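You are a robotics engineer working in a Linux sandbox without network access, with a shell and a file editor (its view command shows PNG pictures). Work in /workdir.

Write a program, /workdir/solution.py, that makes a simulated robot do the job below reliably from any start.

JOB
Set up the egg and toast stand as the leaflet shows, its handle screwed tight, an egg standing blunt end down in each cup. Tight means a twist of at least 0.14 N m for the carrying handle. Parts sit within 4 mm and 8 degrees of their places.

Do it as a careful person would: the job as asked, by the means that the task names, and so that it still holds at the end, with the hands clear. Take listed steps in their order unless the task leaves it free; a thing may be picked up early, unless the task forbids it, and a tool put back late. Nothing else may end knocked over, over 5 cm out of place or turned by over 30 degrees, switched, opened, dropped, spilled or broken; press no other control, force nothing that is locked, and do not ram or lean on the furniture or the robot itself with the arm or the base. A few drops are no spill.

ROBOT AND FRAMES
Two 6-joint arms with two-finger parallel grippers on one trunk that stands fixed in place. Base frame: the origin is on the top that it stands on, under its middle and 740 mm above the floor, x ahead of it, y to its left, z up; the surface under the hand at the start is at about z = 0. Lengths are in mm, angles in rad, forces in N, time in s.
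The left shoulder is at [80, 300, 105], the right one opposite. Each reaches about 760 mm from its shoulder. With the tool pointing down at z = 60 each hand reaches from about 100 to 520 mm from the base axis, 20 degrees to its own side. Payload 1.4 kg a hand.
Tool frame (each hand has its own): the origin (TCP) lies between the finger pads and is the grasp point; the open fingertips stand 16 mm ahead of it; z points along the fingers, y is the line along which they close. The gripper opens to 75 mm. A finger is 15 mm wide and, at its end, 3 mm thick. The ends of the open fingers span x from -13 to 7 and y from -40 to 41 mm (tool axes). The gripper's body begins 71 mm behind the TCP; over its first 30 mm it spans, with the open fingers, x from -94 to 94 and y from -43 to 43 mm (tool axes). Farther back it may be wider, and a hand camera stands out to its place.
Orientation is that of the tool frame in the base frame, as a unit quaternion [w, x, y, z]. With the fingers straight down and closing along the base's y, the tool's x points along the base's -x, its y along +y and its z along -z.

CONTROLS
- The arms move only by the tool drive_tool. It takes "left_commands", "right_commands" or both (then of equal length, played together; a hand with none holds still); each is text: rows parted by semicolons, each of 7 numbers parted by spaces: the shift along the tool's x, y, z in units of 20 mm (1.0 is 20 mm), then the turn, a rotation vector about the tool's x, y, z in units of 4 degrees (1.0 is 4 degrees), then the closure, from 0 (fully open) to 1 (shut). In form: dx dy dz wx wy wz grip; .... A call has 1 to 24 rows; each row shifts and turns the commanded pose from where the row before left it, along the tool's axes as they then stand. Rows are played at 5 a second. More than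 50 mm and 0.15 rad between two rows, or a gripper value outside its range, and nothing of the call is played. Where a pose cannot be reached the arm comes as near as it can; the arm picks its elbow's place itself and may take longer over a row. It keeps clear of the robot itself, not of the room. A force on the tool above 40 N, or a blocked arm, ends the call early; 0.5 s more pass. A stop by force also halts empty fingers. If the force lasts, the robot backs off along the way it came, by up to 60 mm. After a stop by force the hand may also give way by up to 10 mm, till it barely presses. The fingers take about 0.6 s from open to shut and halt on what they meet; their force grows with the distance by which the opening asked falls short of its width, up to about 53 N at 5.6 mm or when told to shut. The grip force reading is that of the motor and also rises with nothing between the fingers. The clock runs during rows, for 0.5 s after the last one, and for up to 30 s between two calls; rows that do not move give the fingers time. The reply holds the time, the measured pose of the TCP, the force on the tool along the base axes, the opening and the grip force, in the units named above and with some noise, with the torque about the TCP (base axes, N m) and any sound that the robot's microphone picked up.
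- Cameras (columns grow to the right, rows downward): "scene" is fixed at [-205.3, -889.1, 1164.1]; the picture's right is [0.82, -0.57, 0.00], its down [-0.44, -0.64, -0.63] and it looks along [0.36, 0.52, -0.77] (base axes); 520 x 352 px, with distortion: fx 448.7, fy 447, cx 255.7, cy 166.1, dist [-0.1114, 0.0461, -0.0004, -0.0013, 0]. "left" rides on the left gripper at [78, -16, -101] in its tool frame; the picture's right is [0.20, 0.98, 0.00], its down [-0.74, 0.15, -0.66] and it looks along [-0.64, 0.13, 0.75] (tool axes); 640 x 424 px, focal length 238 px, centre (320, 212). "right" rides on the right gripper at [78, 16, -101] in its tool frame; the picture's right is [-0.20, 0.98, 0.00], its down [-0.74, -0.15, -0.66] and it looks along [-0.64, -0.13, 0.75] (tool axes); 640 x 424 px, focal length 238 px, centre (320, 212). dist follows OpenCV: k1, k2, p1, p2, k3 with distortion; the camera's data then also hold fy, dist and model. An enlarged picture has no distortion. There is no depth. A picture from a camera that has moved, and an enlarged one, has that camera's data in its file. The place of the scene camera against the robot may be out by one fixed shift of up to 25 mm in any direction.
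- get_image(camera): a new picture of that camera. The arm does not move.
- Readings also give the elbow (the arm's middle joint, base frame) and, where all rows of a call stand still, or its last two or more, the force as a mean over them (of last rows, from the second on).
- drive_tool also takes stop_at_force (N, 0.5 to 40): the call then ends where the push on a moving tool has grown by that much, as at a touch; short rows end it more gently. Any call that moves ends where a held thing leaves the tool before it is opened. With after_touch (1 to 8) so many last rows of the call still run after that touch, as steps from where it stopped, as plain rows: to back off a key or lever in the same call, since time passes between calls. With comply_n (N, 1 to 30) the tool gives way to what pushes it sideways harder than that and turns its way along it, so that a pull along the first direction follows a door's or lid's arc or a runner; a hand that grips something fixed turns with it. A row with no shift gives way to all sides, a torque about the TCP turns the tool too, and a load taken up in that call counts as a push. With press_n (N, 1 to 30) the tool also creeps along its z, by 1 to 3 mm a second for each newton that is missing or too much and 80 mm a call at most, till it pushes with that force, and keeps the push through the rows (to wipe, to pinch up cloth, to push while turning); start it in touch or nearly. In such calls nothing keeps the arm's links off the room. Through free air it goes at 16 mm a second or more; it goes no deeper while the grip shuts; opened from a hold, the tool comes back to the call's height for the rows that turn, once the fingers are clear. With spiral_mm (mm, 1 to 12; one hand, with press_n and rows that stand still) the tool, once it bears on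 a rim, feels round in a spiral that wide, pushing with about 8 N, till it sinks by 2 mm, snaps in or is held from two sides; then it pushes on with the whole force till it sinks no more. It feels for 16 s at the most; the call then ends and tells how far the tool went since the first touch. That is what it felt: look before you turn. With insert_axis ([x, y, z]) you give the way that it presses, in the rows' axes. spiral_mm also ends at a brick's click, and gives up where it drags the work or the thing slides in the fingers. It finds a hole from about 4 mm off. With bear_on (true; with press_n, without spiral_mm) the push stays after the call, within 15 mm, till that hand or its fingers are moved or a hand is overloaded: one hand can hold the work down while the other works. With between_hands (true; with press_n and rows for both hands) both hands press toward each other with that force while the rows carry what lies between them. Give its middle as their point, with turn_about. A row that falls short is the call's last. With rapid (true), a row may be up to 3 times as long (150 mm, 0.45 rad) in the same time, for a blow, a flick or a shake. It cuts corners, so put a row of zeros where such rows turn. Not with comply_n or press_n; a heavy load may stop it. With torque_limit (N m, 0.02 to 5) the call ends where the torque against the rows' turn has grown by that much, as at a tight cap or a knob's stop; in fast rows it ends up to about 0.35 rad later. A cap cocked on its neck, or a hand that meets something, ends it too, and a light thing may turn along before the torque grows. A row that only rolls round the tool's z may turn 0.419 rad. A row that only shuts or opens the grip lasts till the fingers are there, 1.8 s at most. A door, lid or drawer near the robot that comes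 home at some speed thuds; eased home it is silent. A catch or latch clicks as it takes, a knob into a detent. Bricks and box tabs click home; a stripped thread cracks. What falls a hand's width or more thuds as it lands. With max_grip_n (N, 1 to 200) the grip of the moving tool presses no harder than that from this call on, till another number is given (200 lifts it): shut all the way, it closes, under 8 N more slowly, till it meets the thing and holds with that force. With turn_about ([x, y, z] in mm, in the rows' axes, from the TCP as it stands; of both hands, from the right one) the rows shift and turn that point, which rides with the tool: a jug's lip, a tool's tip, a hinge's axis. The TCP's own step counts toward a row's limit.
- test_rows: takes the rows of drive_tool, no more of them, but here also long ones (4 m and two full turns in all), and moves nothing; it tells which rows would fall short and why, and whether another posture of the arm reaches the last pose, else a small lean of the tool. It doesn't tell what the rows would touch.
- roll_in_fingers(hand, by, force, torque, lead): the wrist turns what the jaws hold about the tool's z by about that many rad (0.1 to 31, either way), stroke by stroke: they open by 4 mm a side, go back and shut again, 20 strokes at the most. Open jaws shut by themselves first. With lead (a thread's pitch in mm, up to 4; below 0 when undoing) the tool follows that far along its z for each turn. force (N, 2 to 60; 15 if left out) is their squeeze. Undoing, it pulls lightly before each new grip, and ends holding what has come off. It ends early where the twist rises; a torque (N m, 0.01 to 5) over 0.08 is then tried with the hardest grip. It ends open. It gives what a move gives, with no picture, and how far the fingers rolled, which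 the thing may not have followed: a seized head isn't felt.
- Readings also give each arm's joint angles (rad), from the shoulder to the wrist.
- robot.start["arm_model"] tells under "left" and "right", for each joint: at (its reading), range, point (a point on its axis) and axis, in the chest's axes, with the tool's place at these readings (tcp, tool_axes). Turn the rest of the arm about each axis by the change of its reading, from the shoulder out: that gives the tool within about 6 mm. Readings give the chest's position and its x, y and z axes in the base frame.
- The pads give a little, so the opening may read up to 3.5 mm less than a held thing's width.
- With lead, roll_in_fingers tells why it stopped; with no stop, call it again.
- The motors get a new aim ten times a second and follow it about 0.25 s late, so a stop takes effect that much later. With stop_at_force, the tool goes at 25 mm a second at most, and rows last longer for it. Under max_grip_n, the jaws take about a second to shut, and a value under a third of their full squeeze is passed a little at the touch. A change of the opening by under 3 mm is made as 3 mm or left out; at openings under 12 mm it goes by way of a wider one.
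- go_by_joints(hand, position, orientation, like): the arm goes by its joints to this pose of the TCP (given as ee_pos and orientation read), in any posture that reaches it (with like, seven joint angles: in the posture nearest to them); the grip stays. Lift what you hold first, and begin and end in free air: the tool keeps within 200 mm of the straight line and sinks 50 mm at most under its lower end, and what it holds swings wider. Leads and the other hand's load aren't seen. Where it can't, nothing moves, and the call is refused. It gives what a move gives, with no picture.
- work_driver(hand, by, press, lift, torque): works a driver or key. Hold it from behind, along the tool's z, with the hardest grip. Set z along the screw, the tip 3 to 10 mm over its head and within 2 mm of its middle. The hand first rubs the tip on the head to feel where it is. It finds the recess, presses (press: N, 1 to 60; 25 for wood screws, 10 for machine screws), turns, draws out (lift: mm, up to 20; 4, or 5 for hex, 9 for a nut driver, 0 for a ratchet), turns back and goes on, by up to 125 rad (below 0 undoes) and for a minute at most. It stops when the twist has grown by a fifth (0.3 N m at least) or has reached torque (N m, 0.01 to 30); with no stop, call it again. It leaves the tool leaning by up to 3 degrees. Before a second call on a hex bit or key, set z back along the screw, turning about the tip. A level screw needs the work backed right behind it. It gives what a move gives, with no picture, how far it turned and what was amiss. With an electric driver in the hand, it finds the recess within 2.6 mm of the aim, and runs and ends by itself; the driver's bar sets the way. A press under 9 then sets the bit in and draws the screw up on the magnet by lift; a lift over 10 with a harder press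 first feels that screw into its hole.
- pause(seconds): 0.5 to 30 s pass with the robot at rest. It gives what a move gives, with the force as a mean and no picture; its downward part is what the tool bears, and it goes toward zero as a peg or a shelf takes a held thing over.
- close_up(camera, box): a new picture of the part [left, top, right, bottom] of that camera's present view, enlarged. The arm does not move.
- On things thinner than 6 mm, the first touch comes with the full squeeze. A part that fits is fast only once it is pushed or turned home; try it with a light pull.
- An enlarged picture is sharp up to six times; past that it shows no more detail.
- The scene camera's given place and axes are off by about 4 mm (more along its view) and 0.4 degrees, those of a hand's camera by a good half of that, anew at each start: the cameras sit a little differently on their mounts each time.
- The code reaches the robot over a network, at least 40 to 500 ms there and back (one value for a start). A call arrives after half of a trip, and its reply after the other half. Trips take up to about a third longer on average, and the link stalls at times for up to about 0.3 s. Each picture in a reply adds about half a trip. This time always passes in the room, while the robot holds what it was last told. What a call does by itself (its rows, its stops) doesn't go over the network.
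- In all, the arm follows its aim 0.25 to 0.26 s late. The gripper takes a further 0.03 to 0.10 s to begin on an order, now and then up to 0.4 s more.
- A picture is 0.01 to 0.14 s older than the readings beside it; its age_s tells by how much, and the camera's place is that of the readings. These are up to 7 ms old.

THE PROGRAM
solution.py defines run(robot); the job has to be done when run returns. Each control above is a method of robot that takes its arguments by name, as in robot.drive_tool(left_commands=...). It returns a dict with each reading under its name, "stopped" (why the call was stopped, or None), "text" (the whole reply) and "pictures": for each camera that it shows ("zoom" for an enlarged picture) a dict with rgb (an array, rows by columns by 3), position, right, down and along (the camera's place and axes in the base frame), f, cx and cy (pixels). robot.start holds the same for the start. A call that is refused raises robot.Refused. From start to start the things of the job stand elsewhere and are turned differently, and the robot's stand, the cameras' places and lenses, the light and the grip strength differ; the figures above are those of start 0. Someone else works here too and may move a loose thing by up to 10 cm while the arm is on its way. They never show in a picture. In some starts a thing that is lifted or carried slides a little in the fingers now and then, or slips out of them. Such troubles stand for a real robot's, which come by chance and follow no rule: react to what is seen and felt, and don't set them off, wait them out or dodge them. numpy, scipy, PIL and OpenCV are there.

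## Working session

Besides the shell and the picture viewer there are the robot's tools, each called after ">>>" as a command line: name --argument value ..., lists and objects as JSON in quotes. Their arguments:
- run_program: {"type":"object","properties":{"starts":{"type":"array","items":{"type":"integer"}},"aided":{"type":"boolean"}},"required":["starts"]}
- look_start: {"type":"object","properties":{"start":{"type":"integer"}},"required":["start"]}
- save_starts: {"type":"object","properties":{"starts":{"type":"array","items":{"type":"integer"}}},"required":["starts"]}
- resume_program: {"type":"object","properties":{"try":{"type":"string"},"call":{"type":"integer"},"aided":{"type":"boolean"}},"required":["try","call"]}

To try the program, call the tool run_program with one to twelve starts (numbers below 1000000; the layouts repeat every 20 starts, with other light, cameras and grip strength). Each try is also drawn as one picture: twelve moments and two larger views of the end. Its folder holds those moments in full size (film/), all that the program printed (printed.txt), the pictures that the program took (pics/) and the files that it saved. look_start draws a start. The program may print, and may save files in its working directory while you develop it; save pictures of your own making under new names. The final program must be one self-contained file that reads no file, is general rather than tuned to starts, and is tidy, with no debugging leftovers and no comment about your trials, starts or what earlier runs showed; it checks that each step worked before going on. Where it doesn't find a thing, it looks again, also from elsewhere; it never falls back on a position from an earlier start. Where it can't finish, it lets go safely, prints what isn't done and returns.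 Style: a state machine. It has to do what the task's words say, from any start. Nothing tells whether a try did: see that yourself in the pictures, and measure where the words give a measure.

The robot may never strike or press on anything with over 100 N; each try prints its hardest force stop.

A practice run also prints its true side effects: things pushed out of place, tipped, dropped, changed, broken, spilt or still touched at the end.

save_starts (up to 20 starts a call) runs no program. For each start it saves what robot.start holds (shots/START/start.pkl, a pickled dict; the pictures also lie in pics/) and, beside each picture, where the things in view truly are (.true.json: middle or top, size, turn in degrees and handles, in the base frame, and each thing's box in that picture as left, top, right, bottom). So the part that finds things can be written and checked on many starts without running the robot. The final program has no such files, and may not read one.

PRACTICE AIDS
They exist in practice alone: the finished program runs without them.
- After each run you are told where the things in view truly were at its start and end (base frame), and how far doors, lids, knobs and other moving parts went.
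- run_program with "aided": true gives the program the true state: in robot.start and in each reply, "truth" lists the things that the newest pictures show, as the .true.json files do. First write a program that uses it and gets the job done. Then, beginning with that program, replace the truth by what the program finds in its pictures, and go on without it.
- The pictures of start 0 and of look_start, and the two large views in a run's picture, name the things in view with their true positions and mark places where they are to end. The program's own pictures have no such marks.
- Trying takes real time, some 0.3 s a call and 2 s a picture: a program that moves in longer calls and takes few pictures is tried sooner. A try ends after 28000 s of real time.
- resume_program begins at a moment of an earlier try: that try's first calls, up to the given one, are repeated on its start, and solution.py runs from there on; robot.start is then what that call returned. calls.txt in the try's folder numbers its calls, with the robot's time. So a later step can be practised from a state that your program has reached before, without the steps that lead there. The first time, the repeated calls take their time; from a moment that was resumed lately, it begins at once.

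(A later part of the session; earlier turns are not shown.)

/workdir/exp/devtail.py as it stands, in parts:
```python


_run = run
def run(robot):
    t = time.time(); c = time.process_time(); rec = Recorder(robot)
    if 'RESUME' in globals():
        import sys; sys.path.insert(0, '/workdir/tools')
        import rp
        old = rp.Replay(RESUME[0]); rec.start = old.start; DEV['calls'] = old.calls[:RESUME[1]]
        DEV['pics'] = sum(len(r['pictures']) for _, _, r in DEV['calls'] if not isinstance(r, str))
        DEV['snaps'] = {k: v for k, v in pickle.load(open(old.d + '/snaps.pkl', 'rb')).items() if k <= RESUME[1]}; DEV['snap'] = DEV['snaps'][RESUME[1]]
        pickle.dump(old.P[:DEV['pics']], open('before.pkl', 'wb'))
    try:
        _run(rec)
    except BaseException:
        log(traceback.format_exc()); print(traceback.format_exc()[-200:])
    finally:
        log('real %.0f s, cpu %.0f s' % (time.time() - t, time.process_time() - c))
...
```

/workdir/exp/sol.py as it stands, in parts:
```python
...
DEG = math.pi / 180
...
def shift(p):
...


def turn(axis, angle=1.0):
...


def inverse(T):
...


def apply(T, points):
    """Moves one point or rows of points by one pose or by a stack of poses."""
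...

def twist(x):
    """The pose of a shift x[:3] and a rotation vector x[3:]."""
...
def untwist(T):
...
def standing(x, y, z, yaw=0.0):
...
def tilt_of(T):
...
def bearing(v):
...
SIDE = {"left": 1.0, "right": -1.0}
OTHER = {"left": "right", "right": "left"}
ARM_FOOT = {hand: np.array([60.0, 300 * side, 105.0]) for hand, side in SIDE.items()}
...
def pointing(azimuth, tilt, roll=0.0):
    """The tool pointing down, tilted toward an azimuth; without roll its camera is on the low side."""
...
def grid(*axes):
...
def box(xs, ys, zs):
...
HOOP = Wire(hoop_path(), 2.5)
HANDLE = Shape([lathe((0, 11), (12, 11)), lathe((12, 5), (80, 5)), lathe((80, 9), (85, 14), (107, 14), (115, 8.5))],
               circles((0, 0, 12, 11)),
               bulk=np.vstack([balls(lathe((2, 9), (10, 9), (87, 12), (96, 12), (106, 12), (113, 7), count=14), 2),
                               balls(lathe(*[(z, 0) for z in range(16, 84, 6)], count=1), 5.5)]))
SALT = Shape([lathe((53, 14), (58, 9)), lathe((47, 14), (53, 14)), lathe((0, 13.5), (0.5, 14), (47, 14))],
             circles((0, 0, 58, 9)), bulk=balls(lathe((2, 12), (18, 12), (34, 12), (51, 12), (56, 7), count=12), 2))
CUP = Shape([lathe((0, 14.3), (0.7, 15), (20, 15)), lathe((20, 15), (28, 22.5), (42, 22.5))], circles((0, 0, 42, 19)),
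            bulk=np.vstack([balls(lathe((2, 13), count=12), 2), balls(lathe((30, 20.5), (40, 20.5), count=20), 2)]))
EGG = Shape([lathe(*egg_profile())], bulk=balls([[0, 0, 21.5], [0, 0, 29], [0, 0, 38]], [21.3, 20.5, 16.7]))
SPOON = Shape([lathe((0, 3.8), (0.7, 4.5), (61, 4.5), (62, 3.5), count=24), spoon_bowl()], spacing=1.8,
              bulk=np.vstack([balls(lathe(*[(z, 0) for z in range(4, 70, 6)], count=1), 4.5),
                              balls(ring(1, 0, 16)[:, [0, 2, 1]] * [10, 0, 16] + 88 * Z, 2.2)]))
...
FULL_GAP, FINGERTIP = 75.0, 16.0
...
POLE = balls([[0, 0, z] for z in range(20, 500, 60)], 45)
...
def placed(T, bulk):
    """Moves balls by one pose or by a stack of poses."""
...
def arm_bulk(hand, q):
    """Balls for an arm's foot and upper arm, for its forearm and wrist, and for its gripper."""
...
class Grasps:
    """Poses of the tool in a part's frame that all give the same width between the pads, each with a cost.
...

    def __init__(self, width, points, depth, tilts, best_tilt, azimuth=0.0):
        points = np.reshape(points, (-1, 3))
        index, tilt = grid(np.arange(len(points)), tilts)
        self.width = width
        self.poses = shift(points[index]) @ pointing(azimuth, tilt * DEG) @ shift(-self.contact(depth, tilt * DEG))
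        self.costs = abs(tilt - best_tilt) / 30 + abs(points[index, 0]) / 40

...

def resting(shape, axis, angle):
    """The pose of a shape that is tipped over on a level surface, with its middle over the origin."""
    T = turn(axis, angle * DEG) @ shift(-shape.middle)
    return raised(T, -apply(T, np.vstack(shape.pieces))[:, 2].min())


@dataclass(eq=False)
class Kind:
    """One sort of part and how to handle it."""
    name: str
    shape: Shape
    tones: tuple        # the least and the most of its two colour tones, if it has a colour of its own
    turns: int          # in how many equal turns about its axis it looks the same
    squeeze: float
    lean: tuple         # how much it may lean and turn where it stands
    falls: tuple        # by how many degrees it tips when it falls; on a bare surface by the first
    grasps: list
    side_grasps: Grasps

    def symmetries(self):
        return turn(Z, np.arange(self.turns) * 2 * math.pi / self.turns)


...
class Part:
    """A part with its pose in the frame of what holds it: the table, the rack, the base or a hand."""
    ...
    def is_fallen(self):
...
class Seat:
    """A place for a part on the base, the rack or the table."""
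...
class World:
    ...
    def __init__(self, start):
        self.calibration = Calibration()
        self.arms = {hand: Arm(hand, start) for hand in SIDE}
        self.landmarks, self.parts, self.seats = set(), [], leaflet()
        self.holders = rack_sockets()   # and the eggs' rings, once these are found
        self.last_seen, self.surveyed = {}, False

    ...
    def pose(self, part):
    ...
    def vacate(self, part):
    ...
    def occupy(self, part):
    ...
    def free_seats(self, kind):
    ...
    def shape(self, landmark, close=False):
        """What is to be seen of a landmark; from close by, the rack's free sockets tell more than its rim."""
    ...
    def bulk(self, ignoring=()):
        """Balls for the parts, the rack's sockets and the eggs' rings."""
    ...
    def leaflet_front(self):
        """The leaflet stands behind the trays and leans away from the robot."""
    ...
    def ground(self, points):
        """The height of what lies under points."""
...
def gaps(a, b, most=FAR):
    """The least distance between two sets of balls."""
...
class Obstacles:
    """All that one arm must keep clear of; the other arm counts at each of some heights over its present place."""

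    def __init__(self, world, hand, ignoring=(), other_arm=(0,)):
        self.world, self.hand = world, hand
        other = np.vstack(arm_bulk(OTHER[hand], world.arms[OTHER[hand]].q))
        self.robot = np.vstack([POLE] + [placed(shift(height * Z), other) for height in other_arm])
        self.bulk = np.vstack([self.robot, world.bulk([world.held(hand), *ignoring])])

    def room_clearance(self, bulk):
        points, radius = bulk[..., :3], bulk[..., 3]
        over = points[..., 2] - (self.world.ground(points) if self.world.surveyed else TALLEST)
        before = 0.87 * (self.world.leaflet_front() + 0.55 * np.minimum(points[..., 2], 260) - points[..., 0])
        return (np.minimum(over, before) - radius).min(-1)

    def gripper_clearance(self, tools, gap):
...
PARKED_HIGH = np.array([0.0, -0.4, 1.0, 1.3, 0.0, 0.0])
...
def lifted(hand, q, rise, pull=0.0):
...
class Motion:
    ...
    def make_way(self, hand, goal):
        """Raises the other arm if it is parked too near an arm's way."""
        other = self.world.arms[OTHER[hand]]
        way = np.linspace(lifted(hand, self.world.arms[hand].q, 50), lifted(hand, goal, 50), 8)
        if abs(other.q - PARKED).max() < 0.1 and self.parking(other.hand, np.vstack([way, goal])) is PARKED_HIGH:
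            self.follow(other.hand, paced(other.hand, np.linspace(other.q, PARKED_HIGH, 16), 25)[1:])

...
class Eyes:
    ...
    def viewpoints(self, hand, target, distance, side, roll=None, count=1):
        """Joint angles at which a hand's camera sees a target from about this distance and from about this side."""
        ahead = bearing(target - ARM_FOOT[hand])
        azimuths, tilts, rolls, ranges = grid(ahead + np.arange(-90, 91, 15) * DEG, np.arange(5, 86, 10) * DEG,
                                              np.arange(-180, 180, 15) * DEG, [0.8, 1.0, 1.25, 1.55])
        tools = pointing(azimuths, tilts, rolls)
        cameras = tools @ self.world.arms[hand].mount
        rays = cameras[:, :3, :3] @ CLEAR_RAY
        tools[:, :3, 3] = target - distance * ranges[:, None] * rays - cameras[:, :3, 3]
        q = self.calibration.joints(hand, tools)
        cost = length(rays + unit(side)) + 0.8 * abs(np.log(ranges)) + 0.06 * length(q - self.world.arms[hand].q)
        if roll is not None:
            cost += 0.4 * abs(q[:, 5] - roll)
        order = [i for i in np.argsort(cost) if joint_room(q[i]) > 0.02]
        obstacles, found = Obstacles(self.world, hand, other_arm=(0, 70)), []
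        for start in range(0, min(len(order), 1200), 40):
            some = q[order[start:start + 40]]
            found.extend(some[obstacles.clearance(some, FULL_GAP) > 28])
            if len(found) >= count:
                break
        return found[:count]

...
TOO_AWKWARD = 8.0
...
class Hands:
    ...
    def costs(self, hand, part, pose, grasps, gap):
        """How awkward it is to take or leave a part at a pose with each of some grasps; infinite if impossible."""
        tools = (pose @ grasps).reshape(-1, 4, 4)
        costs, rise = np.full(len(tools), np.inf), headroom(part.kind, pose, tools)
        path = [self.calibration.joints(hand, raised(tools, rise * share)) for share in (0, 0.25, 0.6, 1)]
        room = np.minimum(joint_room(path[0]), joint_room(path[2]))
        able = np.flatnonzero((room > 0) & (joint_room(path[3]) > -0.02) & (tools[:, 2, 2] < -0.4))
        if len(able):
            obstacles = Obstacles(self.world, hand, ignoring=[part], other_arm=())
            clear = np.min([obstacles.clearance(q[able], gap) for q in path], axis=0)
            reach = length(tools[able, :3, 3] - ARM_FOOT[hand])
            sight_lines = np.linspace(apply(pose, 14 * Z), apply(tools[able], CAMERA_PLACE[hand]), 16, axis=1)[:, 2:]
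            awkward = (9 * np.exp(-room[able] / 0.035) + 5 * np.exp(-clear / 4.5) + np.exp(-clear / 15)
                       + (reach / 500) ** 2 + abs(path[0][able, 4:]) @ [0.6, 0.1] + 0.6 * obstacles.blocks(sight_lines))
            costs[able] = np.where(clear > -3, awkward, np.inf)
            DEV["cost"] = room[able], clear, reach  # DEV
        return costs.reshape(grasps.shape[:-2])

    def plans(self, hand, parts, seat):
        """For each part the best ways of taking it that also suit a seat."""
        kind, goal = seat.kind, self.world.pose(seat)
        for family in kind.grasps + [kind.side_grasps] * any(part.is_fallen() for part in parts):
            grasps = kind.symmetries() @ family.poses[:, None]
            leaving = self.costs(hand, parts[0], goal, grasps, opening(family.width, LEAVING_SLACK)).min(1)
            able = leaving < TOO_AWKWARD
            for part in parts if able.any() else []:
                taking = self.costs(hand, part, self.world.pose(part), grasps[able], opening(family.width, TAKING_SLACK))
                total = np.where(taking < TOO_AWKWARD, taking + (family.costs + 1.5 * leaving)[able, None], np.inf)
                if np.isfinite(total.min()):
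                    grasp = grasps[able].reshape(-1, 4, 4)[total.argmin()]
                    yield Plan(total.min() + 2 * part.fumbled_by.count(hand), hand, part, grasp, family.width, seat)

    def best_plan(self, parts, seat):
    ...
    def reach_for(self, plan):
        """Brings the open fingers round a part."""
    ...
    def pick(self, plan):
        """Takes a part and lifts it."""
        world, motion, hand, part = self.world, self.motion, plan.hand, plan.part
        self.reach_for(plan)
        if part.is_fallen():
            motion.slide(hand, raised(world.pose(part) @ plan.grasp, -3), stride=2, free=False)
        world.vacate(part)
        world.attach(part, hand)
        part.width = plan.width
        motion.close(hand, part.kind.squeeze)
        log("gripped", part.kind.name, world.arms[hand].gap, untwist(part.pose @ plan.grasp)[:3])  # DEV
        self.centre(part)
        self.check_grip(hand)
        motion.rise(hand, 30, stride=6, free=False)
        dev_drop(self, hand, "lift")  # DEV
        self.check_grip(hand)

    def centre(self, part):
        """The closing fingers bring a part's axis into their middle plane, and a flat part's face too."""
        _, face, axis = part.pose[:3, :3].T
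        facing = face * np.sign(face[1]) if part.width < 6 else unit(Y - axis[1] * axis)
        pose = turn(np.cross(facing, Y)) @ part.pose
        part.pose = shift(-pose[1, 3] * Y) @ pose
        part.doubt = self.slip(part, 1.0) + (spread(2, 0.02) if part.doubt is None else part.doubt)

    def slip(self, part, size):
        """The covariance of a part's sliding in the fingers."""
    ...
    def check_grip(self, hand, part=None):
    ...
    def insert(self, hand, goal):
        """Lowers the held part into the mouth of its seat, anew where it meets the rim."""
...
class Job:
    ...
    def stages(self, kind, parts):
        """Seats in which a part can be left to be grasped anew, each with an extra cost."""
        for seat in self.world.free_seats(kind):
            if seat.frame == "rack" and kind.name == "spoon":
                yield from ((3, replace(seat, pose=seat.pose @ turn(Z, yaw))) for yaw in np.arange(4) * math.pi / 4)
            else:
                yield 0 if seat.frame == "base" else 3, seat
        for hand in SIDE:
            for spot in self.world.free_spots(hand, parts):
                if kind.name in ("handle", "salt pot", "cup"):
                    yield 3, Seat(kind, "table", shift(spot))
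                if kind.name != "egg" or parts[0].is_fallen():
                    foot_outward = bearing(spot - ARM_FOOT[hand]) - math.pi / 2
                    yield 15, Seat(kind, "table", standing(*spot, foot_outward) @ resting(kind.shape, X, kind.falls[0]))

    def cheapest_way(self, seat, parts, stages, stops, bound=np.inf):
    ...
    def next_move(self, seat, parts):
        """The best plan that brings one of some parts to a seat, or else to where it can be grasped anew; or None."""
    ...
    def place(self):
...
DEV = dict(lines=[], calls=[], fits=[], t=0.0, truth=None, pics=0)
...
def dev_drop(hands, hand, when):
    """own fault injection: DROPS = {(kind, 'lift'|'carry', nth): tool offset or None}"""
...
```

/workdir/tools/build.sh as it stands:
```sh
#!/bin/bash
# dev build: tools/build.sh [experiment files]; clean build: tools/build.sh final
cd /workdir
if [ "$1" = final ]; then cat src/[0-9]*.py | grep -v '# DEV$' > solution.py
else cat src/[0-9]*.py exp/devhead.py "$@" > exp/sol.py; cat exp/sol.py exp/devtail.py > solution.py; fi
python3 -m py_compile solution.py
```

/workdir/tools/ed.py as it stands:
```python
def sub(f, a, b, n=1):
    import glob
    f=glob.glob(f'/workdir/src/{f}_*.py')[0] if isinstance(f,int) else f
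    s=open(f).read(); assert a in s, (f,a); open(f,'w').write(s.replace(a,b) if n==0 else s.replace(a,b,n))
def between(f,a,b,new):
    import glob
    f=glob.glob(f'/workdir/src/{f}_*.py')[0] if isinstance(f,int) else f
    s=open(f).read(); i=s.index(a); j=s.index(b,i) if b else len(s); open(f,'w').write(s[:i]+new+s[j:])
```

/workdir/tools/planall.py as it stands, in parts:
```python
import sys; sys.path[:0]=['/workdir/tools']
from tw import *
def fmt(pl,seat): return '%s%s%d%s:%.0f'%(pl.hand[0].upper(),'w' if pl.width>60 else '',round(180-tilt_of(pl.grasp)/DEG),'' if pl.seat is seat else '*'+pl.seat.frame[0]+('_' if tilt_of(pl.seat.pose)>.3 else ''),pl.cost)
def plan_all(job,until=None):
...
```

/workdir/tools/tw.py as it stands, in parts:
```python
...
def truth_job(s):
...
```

```bash
cd /workdir && cat > /tmp/e.py <<'E'
import sys; sys.path.insert(0,'/workdir/tools')
from ed import *
between(5,'    def __init__(self, width, points, depth, tilts, best_tilt, azimuth=0.0):','def resting(','''    def __init__(self, width, points, depth, tilts, best_tilt=0, azimuth=0.0, roll=0.0):
        points = np.reshape(points, (-1, 3))
        index, tilt = grid(np.arange(len(points)), tilts)
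        self.width = width
        self.poses = shift(points[index]) @ pointing(azimuth, tilt * DEG, roll) @ shift(-self.contact(depth, tilt * DEG))
        self.costs = np.minimum(abs(tilt - best_tilt), 60) / 30 + abs(points[index, 0]) / 40

    def contact(self, depth, tilt):
        return depth * Z


class SideGrasps(Grasps):
    """Grasps of a part that lies on its side. The depth tells how far the fingertips reach below its axis."""

    def contact(self, depth, tilt):
        down = np.outer(-np.sign(tilt) * np.cos(tilt), X) + np.outer(abs(np.sin(tilt)), Z)
        return np.outer(2.5 + 5.5 * np.clip(3 * down[:, 0], -1, 1), X) + FINGERTIP * Z - depth * down


''')
between(5,'    side_grasps: Grasps','@dataclass(eq=False)\nclass Part','''    fallen_grasps: list

    def symmetries(self):
        return turn(Z, np.arange(self.turns) * 2 * math.pi / self.turns)


ROUND, HARD, QUARTER = 24, 200, math.pi / 2
ACROSS = [-120, -105, -90, -75, 75, 90, 105, 120]       # tilts at which a lying part can be shifted
RIGHTING = [*range(-62, -29, 4), -135, 135, *ACROSS]    # and those at which it can also be stood up
KINDS = {kind.name: kind for kind in [
    Kind("handle", HANDLE, ((0.25, 0.05), (0.95, 0.65)), ROUND, HARD, (0.01, 0.01, 0.01), (88, 72, 0),
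         [Grasps(27.2, 98 * Z, 5, range(0, 41, 5), 5)],
         [SideGrasps(27.2, 96 * Z, 9, RIGHTING), SideGrasps(9.4, 46 * Z, 7, ACROSS)]),
    Kind("hoop", HOOP, None, 2, HARD, (0.05, 0.005, 0.012), (90, 70, 50, 30, 110, 8),
         [Grasps(4.2, HOOP.path[22:47:3], 8, range(-8, 53, 4)), Grasps(64.2, 45 * Z, 4, range(0, 56, 4), azimuth=QUARTER)],
         [SideGrasps(64.2, 48 * Z, 2, RIGHTING, azimuth=QUARTER), SideGrasps(4.2, HOOP.path[34], 2, [-90, 90], azimuth=QUARTER, roll=QUARTER),
          SideGrasps(4.2, box((-30, 30), [0], (20, 45)), 2, ACROSS, azimuth=QUARTER)]),
    Kind("salt pot", SALT, ((-0.2, -0.15), (0.22, 0.3)), ROUND, 25, (0.015, 0.015, 0.01), (90, 0),
         [Grasps(27.4, 45 * Z, 6, range(-10, 41, 10), 10)],
         [SideGrasps(27.4, 40 * Z, 9, RIGHTING), SideGrasps(27.4, 15 * Z, 9, ACROSS),
          SideGrasps(57.4, 29 * Z, 9, [-90, 90], roll=QUARTER)]),
    Kind("cup", CUP, ((-1.2, -0.7), (-0.12, -0.03)), ROUND, 20, (0.015, 0.015, 0.01), (75, 95, 180, 25, 0),
         [Grasps(44.5, 35 * Z, 6, range(0, 33, 8), 8)],
         [SideGrasps(44.5, 35 * Z, 10, RIGHTING), Grasps(29.4, 8 * Z, 7, range(-225, -89, 15))]),
    Kind("egg", EGG, ((0.1, 0.15), (0.8, 0.65)), ROUND, 11, (0.05, 0.05, 0.01), (95, 60, 25, 130, 165, 0),
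         [Grasps(40.5, 25 * Z, 8, range(0, 25, 8), 8)],
         [SideGrasps(40.5, 24 * Z, 10, RIGHTING)]),
    Kind("spoon", SPOON, None, 2, HARD, (0.035, 0.035, 0.025), (91, 72, 110, 50),
         [Grasps(4.0, 88 * Z, 5, range(0, 56, 5), 15)],
         [SideGrasps(8.4, 52 * Z, 3.5, RIGHTING, azimuth=QUARTER), SideGrasps(8.4, [8 * Z, 30 * Z], 3.5, ACROSS, azimuth=QUARTER)])]}


''')
sub(5,'''    """All that one arm must keep clear of; the other arm counts at each of some heights over its present place."""

    def __init__(self, world, hand, ignoring=(), other_arm=(0,)):
        self.world, self.hand = world, hand
        other = np.vstack(arm_bulk(OTHER[hand], world.arms[OTHER[hand]].q))
        self.robot = np.vstack([POLE] + [placed(shift(height * Z), other) for height in other_arm])
''','''    """All that one arm must keep clear of; the other arm counts where it is, or else in each of some postures."""

    def __init__(self, world, hand, ignoring=(), other_arm=()):
        self.world, self.hand = world, hand
        postures = other_arm or [world.arms[OTHER[hand]].q]
        self.robot = np.vstack([POLE] + [link for q in postures for link in arm_bulk(OTHER[hand], q)])
''')
sub(5,'self.last_seen, self.surveyed = {}, False','self.last_seen, self.failed_grasps, self.surveyed = {}, [], False')
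sub(7,'obstacles, found = Obstacles(self.world, hand, other_arm=(0, 70)), []','''other = self.world.arms[OTHER[hand]]
        obstacles, found = Obstacles(self.world, hand, other_arm=[other.q, lifted(other.hand, other.q, 70)]), []''')
sub(8,'ignoring=[part], other_arm=())','ignoring=[part], other_arm=[PARKED_HIGH])')
sub(8,'[kind.side_grasps] * any','kind.fallen_grasps * any')
sub(8,'''                total = np.where(taking < TOO_AWKWARD, taking + (family.costs + 1.5 * leaving)[able, None], np.inf)
''','''                total = np.where(taking < TOO_AWKWARD, taking + (family.costs + 1.5 * leaving)[able, None], np.inf)
                for failed in self.world.failed_grasps:
                    unlike = (self.world.pose(part) @ grasps[able] - failed) / [0.5, 0.5, 0.5, 20]
                    total += 2 * np.exp(-(unlike ** 2).sum((-1, -2)))
''')
sub(8,'''        self.reach_for(plan)
        if part.is_fallen():''','''        world.failed_grasps.append(world.pose(part) @ plan.grasp)
        self.reach_for(plan)
        if part.is_fallen():''')
sub(8,'''"""Takes a part and lifts it."""''','''"""Takes a part and lifts it. The grasp counts as failed till that is done."""''')
sub(8,'''        dev_drop(self, hand, "lift")  # DEV
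        self.check_grip(hand)
''','''        dev_drop(self, hand, "lift")  # DEV
        self.check_grip(hand)
        world.failed_grasps.pop()
''')
sub(8,'self.centre(part)','self.centre(part, plan.grasp)')
between(8,'    def centre(self, part):','        part.doubt = self.slip(part, 1.0)','''    def centre(self, part, grasp):
        """The closing fingers bring a part into their middle and square with their pads."""
        part.pose = twist(untwist(part.pose @ grasp) * [1, 0, 1, 0, 1, 0]) @ inverse(grasp)
''')
E
python3 /tmp/e.py; tools/build.sh; sed -n 32,92p src/1_geometry.py | grep -A8 -E "def (twist|untwist)"; grep -n "HOOP\b" src/2_shapes.py; python3 -c "
import sys; sys.path[:0]=['exp']
from sol import *
print(len(HOOP.path),HOOP.path[34],HOOP.path[[22,46]])"
cat > tools/planfallen.py <<'E'
import sys; sys.path[:0]=['/workdir/tools']
from tw import *
import planall
def cases(seed,name,layouts=5,each=4):
    rng=np.random.default_rng(seed)
    for s in rng.choice([0,1,2,5,6,7,8,9,10,11,12,13,15,16,17,18,19],layouts,replace=False):
        job=truth_job(s); w=job.world; planall.plan_all(job,lambda seat:seat.kind.name==name); seat=job.wanted; p=job.plan.part; k=p.kind; a,b=w.pose(p)[:3,3],w.pose(seat)[:3,3]
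        for n in range(each):
            w.vacate(p); w.parts.remove(p)
            while True:
                xy=a+(b-a)*rng.uniform(-.1,1.1)+rng.normal(size=3)*60; T=standing(*xy[:2],float(w.ground(xy)),rng.uniform(0,7))@resting(k.shape,X,k.falls[0]); B=placed(T,k.shape.bulk)
                if np.ptp(w.ground(B[:,:3]))<5 and gaps(B,w.bulk())>0 and B[:,0].max()<w.leaflet_front(): break
            p.frame,p.pose='table',T; w.parts.append(p); yield s,job,seat,p
if __name__=='__main__':
  for name in sys.argv[2:]:
    res=[]; worst=0
    for s,job,seat,p in cases(int(sys.argv[1]),name):
        w=job.world; o=[]; T=p.pose
        for step in range(4):
            t=time.time(); pl=job.next_move(seat,[p]); worst=max(worst,time.time()-t)
            if not pl: o.append('XX(%d: %.0f %.0f %.0f gap %.0f)'%(s,*apply(T,p.kind.shape.middle)[:2],bearing(T[:3,2])/DEG,gaps(placed(T,p.kind.shape.bulk),w.bulk([p])))); break
            o.append(planall.fmt(pl,seat).split(':')[0]+('/%.0f'%pl.width if not step else '')); w.vacate(p); p.frame,p.pose=pl.seat.frame,pl.seat.pose
            if pl.seat is seat: break
            w.occupy(p)
        res.append('>'.join(o))
    print(name,' '.join(res),'%.0fs'%worst,flush=True)
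E
(OMP_NUM_THREADS=1 timeout 570 python3 tools/planfallen.py 1 cup "salt pot" > /tmp/p1.txt 2>&1 & OMP_NUM_THREADS=1 timeout 570 python3 tools/planfallen.py 2 hoop spoon > /tmp/p2.txt 2>&1; wait; cat /tmp/p1.txt /tmp/p2.txt | head -c 4000)
```

```text
def twist(x):
    """The pose of a shift x[:3] and a rotation vector x[3:]."""
    T = turn(x[..., 3:])
    T[..., :3, 3] = x[..., :3]
    return T


def untwist(T):
    return np.concatenate([T[..., :3, 3], Rotation.from_matrix(T[..., :3, :3]).as_rotvec()], -1)


def raised(T, height):
    return shift(np.asarray(height, float)[..., None] * Z) @ T


def turned_about(T, point, axis, angle=1.0):
155:HOOP = Wire(hoop_path(), 2.5)
69 [ 0.   0.  82.5] [[ 27.7   0.   64. ]
 [-27.7   0.   64. ]]
cup R90*t_/29>R30 R62*t_/44>R30 R30/44 R90*t_/44>R30 R42*b/44>R8 R75*t_/44>R30*b>R8 R75*t_/44>R30*b>R8 R30*b/44>R8 R50/44 R30/44 R30/44 R38/44 R30/44 R90*t_/44>R30 R30/44 R42/44 R75*t_/44>R30 R90*t_/44>R30 R75*t_/44>R30 R38*b/44>R8 4s
salt pot R75*t_/27>R38 R90*t_/57>R38 R90*t_/27>R38 XX(9: 321 -552 -64 gap 2) R90*t_/57>R42 R75*t_/27>R42 R46/27 R90*t_/57>R42 R50/27 R90*t_/57>R42 R50/27 R90*t_/27>R42 R50*t/27>R0 R58*t_/27>R42 R105*t_/27>L42*t>R40 R105*t_/27>L42*t>R40 R90*t_/27>R46*t>R0 R105*t_/27>L42*t>R10 R46*t/27>R0 R90*t_/57>R46*t>R0 6s
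hoop Lw58/64 R90*t_/4>Lw42 Lw38/64 L90*t_/4>Lw42 XX(1: 339 -3 89 gap 5) Rw54*r/64>R8*b>R8 Rw50*r/64>R8*b>R8 XX(1: 390 -102 -16 gap 18) XX(12: 353 -87 -132 gap 40) XX(12: 457 -51 -89 gap 25) XX(12: 420 -94 -165 gap 40) XX(12: 432 -117 118 gap 40) R75*t_/4>Rw42 R90*t_/4>Rw42 R90*t_/4>Rw42 L90*t_/4>Rw42 XX(9: 273 -56 108 gap 2) Rw46/64 Rw46/64 XX(9: 259 -1 88 gap 2) 13s
spoon XX(6: 396 -102 -15 gap 4) L54*r/8>R15 R75*t_/8>R42*b>R10 L42*r/8>R15 XX(1: 122 -236 112 gap 27) R90*t_/8>R42*r>R5 L90*t_/8>L54*r>R5 L54*r/8>R5 R90*t_/8>R42*b>R5 R90*t_/8>R42*b>R5 R42*b/8>R5 R90*t_/8>R42*b>R5 XX(5: 389 -130 -120 gap 2) XX(5: 342 -132 153 gap 4) XX(5: 342 -133 8 gap 1) R42*r/8>R15 XX(9: 341 -227 79 gap 6) XX(9: 213 -43 -64 gap 40) R90*t_/8>L46*r>R15 L90*t_/8>L54*r>R15 5s
```

```bash
cd /workdir && cat > /tmp/d.py <<'E'
import sys; sys.path[:0]=['/workdir/tools']
from planfallen import *
for s in range(20):
    job=truth_job(s); w=job.world; planall.plan_all(job,lambda seat:seat.kind.name=='hoop'); seat=job.wanted; p=job.plan.part; w.vacate(p); w.parts.remove(p)
    stages=[i for i in job.stages(p.kind,[p]) if i[1] is not seat]; o=[]
    for e,st in stages:
        if tilt_of(st.pose)>.3:
            q=Part(p.kind,'table',st.pose)
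            o.append(str(apply(st.pose,p.kind.shape.middle).round())+' '.join(planall.fmt(pl,seat) if (pl:=job.hands.best_plan([q],t)) else '-' for t in [seat]+[x for _,x in stages if tilt_of(x.pose)<.3]))
    print(s,*o)
E
OMP_NUM_THREADS=1 python3 /tmp/d.py | cut -c1-220
```

```text
0 [ 165. -120.    3.]- - Lw42*b:10 Lw42*b:7 - [140. -20.   3.]- - Lw42*b:10 Lw42*b:7 - [140. 130.   3.]- - - - - [190. -70.   3.]- - - - -
1 [340. 255.   3.]- - - - - [290. -70.   7.]- - - - - [290. -70.   7.]- - - - - [290.  30.   7.]- - - - -
2 [140. -95.   3.]- - - - - [290. -45.   7.]- - - - - [290. -45.   7.]- - - - - [265.  55.   7.]- - - - -
3 [340. 255.   3.]- - - - - [440. 255.   3.]- - - - - [140. 130.   3.]- - - - Rw42*r:7 [ 140. -620.    3.]- - - - Rw42*r:6
4 [ 140. -120.    3.]Lw42:9 Lw42*b:7 Lw42*b:7 - Lw42*r:6 [140. -20.   3.]Lw42:9 Lw42*b:6 Lw42*b:6 - Lw42*r:5 [ 140. -620.    3.]- - - - - [140. 130.   3.]- - - - -
5 [ 165. -120.    3.]- - - - - [140.  30.   3.]- - - - - [140. 105.   3.]Rw42:7 Rw42*b:7 Rw42*b:5 - - [ 140. -620.    3.]Rw42:8 Rw38*b:7 Rw42*b:6 - -
6 [ 165. -120.    3.]Lw42:7 Lw46*b:8 Lw42*b:9 - Lw42*r:6 [215. -45.   3.]Lw42:7 Lw46*b:8 Lw42*b:9 - Lw42*r:5 [190. -70.   3.]- - - - - [ 140. -620.    3.]- - - - -
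7 [ 140. -120.    3.]- - - - - [140.  30.   3.]- - - - - [140. 130.   3.]- - - - - [140.  30.   3.]- - - - -
8 [ 165. -120.    3.]- Lw42*b:11 - - - [140.  30.   3.]- Lw42*b:10 - - - [440. -95.   3.]- - - - - [ 140. -620.    3.]- - - - -
9 [340. 255.   3.]- - - - - [215. -70.   7.]- - - - - [215. -70.   7.]- - - - - [215.  30.   7.]- - - - -
10 [165. -95.   3.]- - - - - [140.  30.   3.]- - - - - [140. 105.   3.]- - - - - [190. -70.   3.]- - - - -
11 [240.  80.   7.]- - - - - [290. -70.   7.]Lw46:18 - - - Lw54*r:13 [240.  80.   7.]- - - - - [ 215. -570.    7.]- - - - -
12 [ 140. -120.    3.]- - - - - [340. 255.   3.]- - - - - [ 140. -595.    3.]- - - - - [140. 130.   3.]- - - - -
13 [ 140. -120.    3.]- - - - - [315.   5.   7.]- - - - - [ 140. -570.    3.]- Rw46*b:5 - - - [315.   5.   7.]- - - - -
14 [ 140. -120.    3.]- - - - Lw46*r:5 [265.   5.   7.]- - - - - [265.   5.   7.]- - - - - [ 240. -595.    7.]Rw46:11 - Rw50*b:8 Rw46*b:9 -
15 [165. -70.   3.]- - - - - [140.  30.   3.]- - - - - [ 140. -620.    3.]- - - - - [140. 105.   3.]- - - - -
16 [315. 180.   7.]- - - - - [315.  30.   7.]- - - - - [ 140. -620.    3.]- Rw42*b:5 - - - [315.  30.   7.]- Rw58*b:13 - - -
17 [ 165. -120.    3.]- - - - Lw42*r:6 [240. -70.   3.]- - - - Lw54*r:8 [ 140. -570.    3.]Rw42:7 - Rw46*b:6 Rw42*b:9 - [240. -95.   3.]Rw42:7 - Rw46*b:5 Rw42*b:9 -
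18 [ 140. -120.    3.]- Lw38*b:10 - - - [315. 130.   7.]- - - - - [ 140. -620.    3.]- Rw42*b:5 Rw42*b:5 - - [140. -45.   3.]- Rw42*b:5 Rw42*b:5 - -
19 [ 165. -120.    3.]- - - - Lw42*r:5 [290.  55.   7.]- - - - - [290.  55.   7.]- - - - - [ 365. -545.    7.]- - - - -
```

```bash
cd /workdir && cat > /tmp/d.py <<'E'
import sys; sys.path[:0]=['/workdir/tools']
from planfallen import *
tl=[*range(-62,-29,4),54,58,62]
F=SideGrasps(64.2, 48 * Z, 2, tl, azimuth=QUARTER); k=KINDS['hoop']; G=k.symmetries()@F.poses[:,None]
for s in range(20):
    job=truth_job(s); w=job.world; o=[]
    def f(seat):
        if seat.kind is k and job.plan.seat is seat:
            p=job.plan.part; old=[x for x in w.seats+w.holders if x.part is p]; w.vacate(p); r=''
            for h in SIDE:
                c=np.min([job.hands.costs(h,p,w.pose(x),G,72).min(1) for x in w.free_seats(k)],0); r+=h[0]+''.join('#' if x<4 else '+' if x<8 else '.' for x in c)+' '
            for x in old: x.part=p
            o.append(r)
        return seat.kind.name=='salt pot'
    planall.plan_all(job,f); print('%2d'%s,'| '.join(o))
p=Part(k,'table',np.eye(4)); w.parts=[]; w.holders=[]; w.landmarks=set()
for r in (200,280,360,440):
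  print(r,[ (y,''.join('#' if x<4 else '+' if x<8 else '.' for x in job.hands.costs('right',p,standing(60,-300-r,0,y*DEG-math.pi)@resting(k.shape,X,90),G,75).min(1))) for y in (0,45,90,135,180)])
E
OMP_NUM_THREADS=1 python3 /tmp/d.py | cut -c1-220
```

```text
 0 l.++######### r.........### | l.++######### r.........### | l.+########## r.........### | l.+########## r.........### 
 1 l............ r..+######### | l.........#+. r..+######### | l.++++++++##+ r..+######### | l.+########## r..+######### 
 2 l............ r.........### | l........+##. r.........### | l.+########## r.........### | l.+########## r.........### 
 3 l............ r..########## | l........+#+. r..########## | l.++++++++##+ r..########## | l.+########## r..########## 
 4 l.+########## r.........### | l.+########## r.........### | l.+########## r.........### | l.+########## r.........### 
 5 l.........### r...########. | l.+########## r...########. | l.+########## r.....####### | l.+########## r.....####### 
 6 l.+#######+## r.........### | l..########++ r.........### | l.+########## r.........### | l.+########## r.........### 
 7 l............ r.........### | l........+#+. r.........### | l.++++++++##+ r.........### | l.+########## r.........### 
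 8 l....++++.### r.........### | l....+++++### r.........### | l.++++++++### r.........### | l.+########## r.........### 
 9 l.........### r..+########. | l.+########## r..+########. | l.+########## r....######## | l.+########## r....######## 
10 l............ r.........### | l........+#+. r.........### | l.+########## r.........### | l.+########## r.........### 
11 l.++++++++##+ r.........### | l.++++++++##+ r.........### | l.++++++++##+ r.........### | l.+########## r.........### 
12 l............ r.........### | l........+#+. r.........### | l.++++++++##+ r.........### | l.+########## r.........### 
13 l.........### r.######..### | l........+### r.######..### | l.++++++++### r.######..### | l.+########## r.######..### 
14 l.+########## r.+########## | l.+########## r.+########## | l.+########## r...######### | l.+########## r...######### 
15 l............ r.........### | l........+#+. r.........### | l.+########## r.........### | l.+########## r.........### 
16 l...+######## r.#######+### | l...+######## r.#######+### | l.+########## r.#######+### | l.+########## r.#######+### 
17 l.+########## r...######+#+ | l.+########## r...########. | l.+########## r....+#+####+ | l.+########## r....+#+##### 
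18 l.....+###### r.########### | l.....+###### r.########### | l..+######### r.########### | l.+########## r.########### 
19 l.+########## r...######+.. | l.+########## r...########. | l.+########## r....+######+ | l.+########## r....+####### 
200 [(0, '............'), (45, '#######..+##'), (90, '###......+##'), (135, '.........+##'), (180, '.........+##')]
280 [(0, '#######.....'), (45, '#######..+##'), (90, '####+....+##'), (135, '..........##'), (180, '............')]
360 [(0, '#######.....'), (45, '#######.....'), (90, '######...+##'), (135, '............'), (180, '............')]
440 [(0, '#######.....'), (45, '######+.....'), (90, '#####+...+##'), (135, '............'), (180, '............')]
```

```bash
cd /workdir && cat > /tmp/e.py <<'E'
import sys; sys.path.insert(0,'/workdir/tools')
from ed import *
sub(5,'''ACROSS = [-120, -105, -90, -75, 75, 90, 105, 120]       # tilts at which a lying part can be shifted
RIGHTING = [*range(-62, -29, 4), -135, 135, *ACROSS]    # and those at which it can also be stood up
''','''ACROSS = [-120, -105, -90, -75, 75, 90, 105, 120]                   # tilts at which a lying part can be shifted
RIGHTING = [*range(-62, -29, 4), 54, 58, 62, -135, 135, *ACROSS]    # and those at which it can also be turned over
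''')
sub(9,'''                    foot_outward = bearing(spot - ARM_FOOT[hand]) - math.pi / 2
                    yield 15, Seat(kind, "table", standing(*spot, foot_outward) @ resting(kind.shape, X, kind.falls[0]))
''','''                    for yaw in bearing(spot - ARM_FOOT[hand]) - QUARTER + np.array([-1.2, 0, 1.2]):
                        yield 15, Seat(kind, "table", standing(*spot, yaw) @ resting(kind.shape, X, kind.falls[0]))
''')
E
python3 /tmp/e.py; tools/build.sh; (OMP_NUM_THREADS=1 timeout 570 python3 tools/planfallen.py 2 spoon > /tmp/p1.txt 2>&1 & OMP_NUM_THREADS=1 timeout 570 python3 tools/planfallen.py 2 hoop > /tmp/p2.txt 2>&1; wait; cat /tmp/p1.txt /tmp/p2.txt | head -c 4000)
```

```text
spoon XX(6: 396 -102 -15 gap 4) L62*b/8>R10 R75*t_/8>R42*b>R10 L42*r/8>R15 XX(1: 122 -236 112 gap 27) R90*t_/8>L62 L90*t_/8>L62 R62*r/8>R5 L105*t_/8>L62 R62*r/8>R5 R42*b/8>R5 L90*t_/8>L62 XX(5: 389 -130 -120 gap 2) XX(5: 342 -132 153 gap 4) XX(5: 342 -133 8 gap 1) R42*r/8>R15 XX(9: 341 -227 79 gap 6) R75*t_/8>R62*r>R10 R90*t_/8>R62*r>R10 R90*t_/8>R62*r>R10 9s
hoop Lw58/64 R90*t_/4>Lw42 Lw38/64 L90*t_/4>Lw42 R90*t_/4>Rw58 Rw54*r/64>R8*b>R8 Rw50*r/64>R8*b>R8 R90*t_/4>Rw58 R90*t_/4>Rw58 Rw62/64 R90*t_/4>Rw58 Rw62/64 R75*t_/4>Rw42 R90*t_/4>Rw42 R90*t_/4>Rw42 L90*t_/4>Rw42 Lw90*t_/64>Lw62 Rw46/64 Rw46/64 Lw105*t_/64>Lw62 6s
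```

```bash
cd /workdir && cat > exp/d2.py <<'E'
SKIP=("salt pot","cup","egg",3,4,16,17)
DROPS={("handle","lift",1):(-20,-40,70,0,0.15,0),("hoop","lift",1):None,("hoop","lift",4):(-30,-120,70,0,0,0),("spoon","lift",1):None,("spoon","lift",4):(-20,-110,70,0,0,0)}
E
tools/build.sh exp/d2.py
```

```text
(no output)
```

>>> run_program --starts '[12,15,16,19]' --aided true

```text
start 12: the program ran to its end; ended at 1043 s after 513 calls; force stops 0; side effects: none; picture: runs/024_start12/film.png
truly, at the start (base frame, mm): cruet base middle [361.0, -252.0, 17.0], turned 177.0 degrees; toast hoop middle [434.0, 145.0, 47.0], turned -92.0 degrees; egg cup middle [257.0, -448.0, 25.0], turned -89.0 degrees; boiled egg middle [447.0, -447.0, 31.0], turned -89.0 degrees; egg spoon middle [261.0, 147.0, 57.0], turned -92.0 degrees; toast hoop middle [432.0, 100.0, 47.0], turned -92.0 degrees; egg cup middle [259.0, -531.0, 25.0], turned -89.0 degrees; boiled egg middle [369.0, -449.0, 31.0], turned -89.0 degrees; egg spoon middle [258.0, 87.0, 57.0], turned -92.0 degrees; toast hoop middle [430.0, 55.0, 47.0], turned -92.0 degrees; egg cup middle [267.0, -647.0, 25.0], turned 135.0 degrees; boiled egg middle [449.0, -527.0, 31.0], turned -89.0 degrees; egg spoon middle [256.0, 27.0, 57.0], turned -92.0 degrees; toast hoop middle [428.0, 10.0, 47.0], turned -92.0 degrees; egg cup middle [345.0, -617.0, 25.0], turned -89.0 degrees; boiled egg middle [371.0, -529.0, 31.0], turned -89.0 degrees
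truly, at the end (base frame, mm): cruet base middle [361.0, -252.0, 17.0], turned 177.0 degrees; toast hoop middle [433.0, 146.0, 47.0], turned -92.0 degrees; egg cup middle [257.0, -448.0, 25.0], turned -89.0 degrees; boiled egg middle [447.0, -447.0, 31.0], turned -89.0 degrees; egg spoon middle [260.0, 147.0, 57.0], turned -92.0 degrees; toast hoop middle [432.0, 101.0, 47.0], turned -92.0 degrees; egg cup middle [259.0, -531.0, 25.0], turned -89.0 degrees; boiled egg middle [369.0, -449.0, 31.0], turned -89.0 degrees; egg spoon middle [326.0, -192.0, 61.0], turned 177.0 degrees; toast hoop middle [406.0, -255.0, 51.0], turned -3.0 degrees; egg cup middle [267.0, -647.0, 25.0], turned 135.0 degrees; boiled egg middle [449.0, -527.0, 31.0], turned -89.0 degrees; egg spoon middle [320.0, -310.0, 61.0], turned 177.0 degrees; toast hoop middle [386.0, -254.0, 51.0], turned 177.0 degrees; egg cup middle [345.0, -617.0, 25.0], turned -89.0 degrees; boiled egg middle [371.0, -529.0, 31.0], turned -89.0 degrees
Setback: the right arm does not reach
Setback: the hoop is not in the fingers as it should be
Setback: the hoop is not in the fingers as it should be
Setback: the right arm was stopped: stopped in row 3 (right hand): the held thing left the tool; the commanded pose is now the measured one
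Setback: the hoop cannot be seated as it is held
Setback: the hoop cannot be seated as it is held
Setback: the right arm has no free way
Setback: the spoon is not in the fingers as it should be
Not done: hoop, hoop, salt pot, cup, cup, cup, cup, egg, egg, egg, egg, spoon, spoon.

start 15: the program ran to its end; ended at 1353 s after 647 calls; force stops 0; side effects: none; picture: runs/024_start15/film.png
truly, at the start (base frame, mm): cruet base middle [312.0, -170.0, 17.0], turned -155.0 degrees; toast hoop middle [443.0, 210.0, 47.0], turned -90.0 degrees; egg cup middle [273.0, -397.0, 25.0], turned -90.0 degrees; boiled egg middle [463.0, -400.0, 31.0], turned -90.0 degrees; egg spoon middle [270.0, 205.0, 57.0], turned -90.0 degrees; toast hoop middle [443.0, 165.0, 47.0], turned -90.0 degrees; egg cup middle [273.0, -480.0, 25.0], turned -90.0 degrees; boiled egg middle [385.0, -400.0, 31.0], turned -90.0 degrees; egg spoon middle [270.0, 145.0, 57.0], turned -90.0 degrees; toast hoop middle [443.0, 120.0, 47.0], turned -90.0 degrees; egg cup middle [169.0, -447.0, 21.0], turned -12.0 degrees; boiled egg middle [463.0, -480.0, 31.0], turned -90.0 degrees; egg spoon middle [270.0, 85.0, 57.0], turned -90.0 degrees; toast hoop middle [443.0, 75.0, 47.0], turned -90.0 degrees; egg cup middle [357.0, -567.0, 25.0], turned -90.0 degrees; boiled egg middle [385.0, -480.0, 31.0], turned -90.0 degrees
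truly, at the end (base frame, mm): cruet base middle [311.0, -170.0, 17.0], turned -155.0 degrees; toast hoop middle [280.0, -395.0, 7.0], turned 0.0 degrees; egg cup middle [272.0, -397.0, 25.0], turned -85.0 degrees; boiled egg middle [463.0, -400.0, 31.0], turned -90.0 degrees; egg spoon middle [270.0, 206.0, 57.0], turned -90.0 degrees; toast hoop middle [334.0, -159.0, 51.0], turned -154.0 degrees; egg cup middle [273.0, -480.0, 25.0], turned -90.0 degrees; boiled egg middle [385.0, -400.0, 31.0], turned -90.0 degrees; egg spoon middle [303.0, -239.0, 61.0], turned -156.0 degrees; toast hoop middle [353.0, -151.0, 51.0], turned -155.0 degrees; egg cup middle [169.0, -447.0, 21.0], turned -12.0 degrees; boiled egg middle [463.0, -480.0, 31.0], turned -90.0 degrees; egg spoon middle [252.0, -133.0, 61.0], turned -157.0 degrees; toast hoop middle [155.0, -71.0, 3.0], turned -100.0 degrees; egg cup middle [357.0, -567.0, 25.0], turned -90.0 degrees; boiled egg middle [385.0, -480.0, 31.0], turned -90.0 degrees
Setback: the handle is not in the fingers as it should be
Setback: the handle is not where it was let go
Setback: the hoop is not in the fingers as it should be
One hoop is nowhere to be seen.
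Setback: the hoop or a part near it is not where it was
Setback: the hoop is not in the fingers as it should be
Setback: the hoop is not in the fingers as it should be
One hoop is nowhere to be seen.
Setback: the hoop is not in the fingers as it should be
Setback: the spoon is not in the fingers as it should be
Not done: hoop, hoop, salt pot, cup, cup, cup, cup, egg, egg, egg, egg, spoon, spoon.

start 16: the program ran to its end; ended at 701 s after 364 calls; force stops 0; side effects: none; picture: runs/024_start16/film.png
truly, at the start (base frame, mm): cruet base middle [303.0, -161.0, 17.0], turned 0.0 degrees; toast hoop middle [410.0, 190.0, 47.0], turned -93.0 degrees; egg cup middle [262.0, -355.0, 25.0], turned -89.0 degrees; boiled egg middle [452.0, -353.0, 31.0], turned -89.0 degrees; egg spoon middle [237.0, 193.0, 57.0], turned -93.0 degrees; toast hoop middle [408.0, 145.0, 47.0], turned -93.0 degrees; egg cup middle [265.0, -438.0, 25.0], turned -89.0 degrees; boiled egg middle [374.0, -355.0, 31.0], turned -89.0 degrees; egg spoon middle [234.0, 133.0, 57.0], turned -93.0 degrees; toast hoop middle [406.0, 100.0, 47.0], turned -93.0 degrees; egg cup middle [231.0, -556.0, 25.0], turned -76.0 degrees; boiled egg middle [454.0, -433.0, 31.0], turned -89.0 degrees; egg spoon middle [231.0, 73.0, 57.0], turned -93.0 degrees; toast hoop middle [404.0, 55.0, 47.0], turned -93.0 degrees; egg cup middle [351.0, -523.0, 25.0], turned -89.0 degrees; boiled egg middle [376.0, -435.0, 31.0], turned -89.0 degrees
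truly, at the end (base frame, mm): cruet base middle [303.0, -161.0, 17.0], turned 0.0 degrees; toast hoop middle [255.0, -161.0, 51.0], turned 180.0 degrees; egg cup middle [262.0, -355.0, 25.0], turned -89.0 degrees; boiled egg middle [452.0, -353.0, 31.0], turned -89.0 degrees; egg spoon middle [237.0, 194.0, 57.0], turned -93.0 degrees; toast hoop middle [408.0, 146.0, 47.0], turned -93.0 degrees; egg cup middle [265.0, -438.0, 25.0], turned -89.0 degrees; boiled egg middle [374.0, -355.0, 31.0], turned -89.0 degrees; egg spoon middle [341.0, -221.0, 61.0], turned 177.0 degrees; toast hoop middle [406.0, 106.0, 46.0], turned -93.0 degrees; egg cup middle [231.0, -556.0, 25.0], turned -76.0 degrees; boiled egg middle [454.0, -433.0, 31.0], turned -89.0 degrees; egg spoon middle [341.0, -102.0, 61.0], turned 180.0 degrees; toast hoop middle [278.0, -161.0, 51.0], turned 179.0 degrees; egg cup middle [351.0, -523.0, 25.0], turned -89.0 degrees; boiled egg middle [376.0, -435.0, 31.0], turned -89.0 degrees
Setback: the handle is not in the fingers as it should be
Setback: the hoop is not in the fingers as it should be
Setback: the spoon is not in the fingers as it should be
Not done: hoop, hoop, salt pot, cup, cup, cup, cup, egg, egg, egg, egg, spoon, spoon.

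start 19: the program ran to its end; ended at 1050 s after 592 calls; force stops 0; side effects: none; picture: runs/024_start19/film.png
truly, at the start (base frame, mm): cruet base middle [339.0, -179.0, 17.0], turned 109.0 degrees; toast hoop middle [393.0, 210.0, 47.0], turned -90.0 degrees; egg cup middle [223.0, -397.0, 25.0], turned -90.0 degrees; boiled egg middle [413.0, -400.0, 31.0], turned -90.0 degrees; egg spoon middle [220.0, 205.0, 57.0], turned -90.0 degrees; toast hoop middle [393.0, 165.0, 47.0], turned -90.0 degrees; egg cup middle [231.0, -512.0, 25.0], turned 25.0 degrees; boiled egg middle [335.0, -400.0, 31.0], turned -90.0 degrees; egg spoon middle [220.0, 145.0, 57.0], turned -90.0 degrees; toast hoop middle [393.0, 120.0, 47.0], turned -90.0 degrees; egg cup middle [183.0, -589.0, 25.0], turned 44.0 degrees; boiled egg middle [413.0, -480.0, 31.0], turned -90.0 degrees; egg spoon middle [220.0, 85.0, 57.0], turned -90.0 degrees; toast hoop middle [393.0, 75.0, 47.0], turned -90.0 degrees; egg cup middle [307.0, -567.0, 25.0], turned -90.0 degrees; boiled egg middle [335.0, -480.0, 31.0], turned -90.0 degrees
truly, at the end (base frame, mm): cruet base middle [339.0, -179.0, 17.0], turned 109.0 degrees; toast hoop middle [393.0, 209.0, 47.0], turned -90.0 degrees; egg cup middle [223.0, -397.0, 25.0], turned -90.0 degrees; boiled egg middle [413.0, -400.0, 31.0], turned -90.0 degrees; egg spoon middle [220.0, 203.0, 57.0], turned -90.0 degrees; toast hoop middle [394.0, 164.0, 47.0], turned -90.0 degrees; egg cup middle [231.0, -512.0, 25.0], turned 25.0 degrees; boiled egg middle [335.0, -400.0, 31.0], turned -90.0 degrees; egg spoon middle [221.0, 143.0, 57.0], turned -90.0 degrees; toast hoop middle [356.0, -227.0, 51.0], turned -71.0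 degrees; egg cup middle [183.0, -589.0, 25.0], turned 44.0 degrees; boiled egg middle [413.0, -480.0, 31.0], turned -90.0 degrees; egg spoon middle [271.0, -163.0, 61.0], turned 108.0 degrees; toast hoop middle [349.0, -205.0, 51.0], turned 109.0 degrees; egg cup middle [307.0, -567.0, 25.0], turned -90.0 degrees; boiled egg middle [335.0, -480.0, 31.0], turned -90.0 degrees
Setback: the handle is not in the fingers as it should be
Setback: the hoop is not in the fingers as it should be
Setback: the right arm was stopped: stopped in row 1 (right hand): the held thing left the tool; the commanded pose is now the measured one
Setback: the spoon does not go in
Setback: the spoon is not where it was let go
Setback: the spoon is not in the fingers as it should be
Not done: hoop, hoop, salt pot, cup, cup, cup, cup, egg, egg, egg, egg, spoon, spoon.
```

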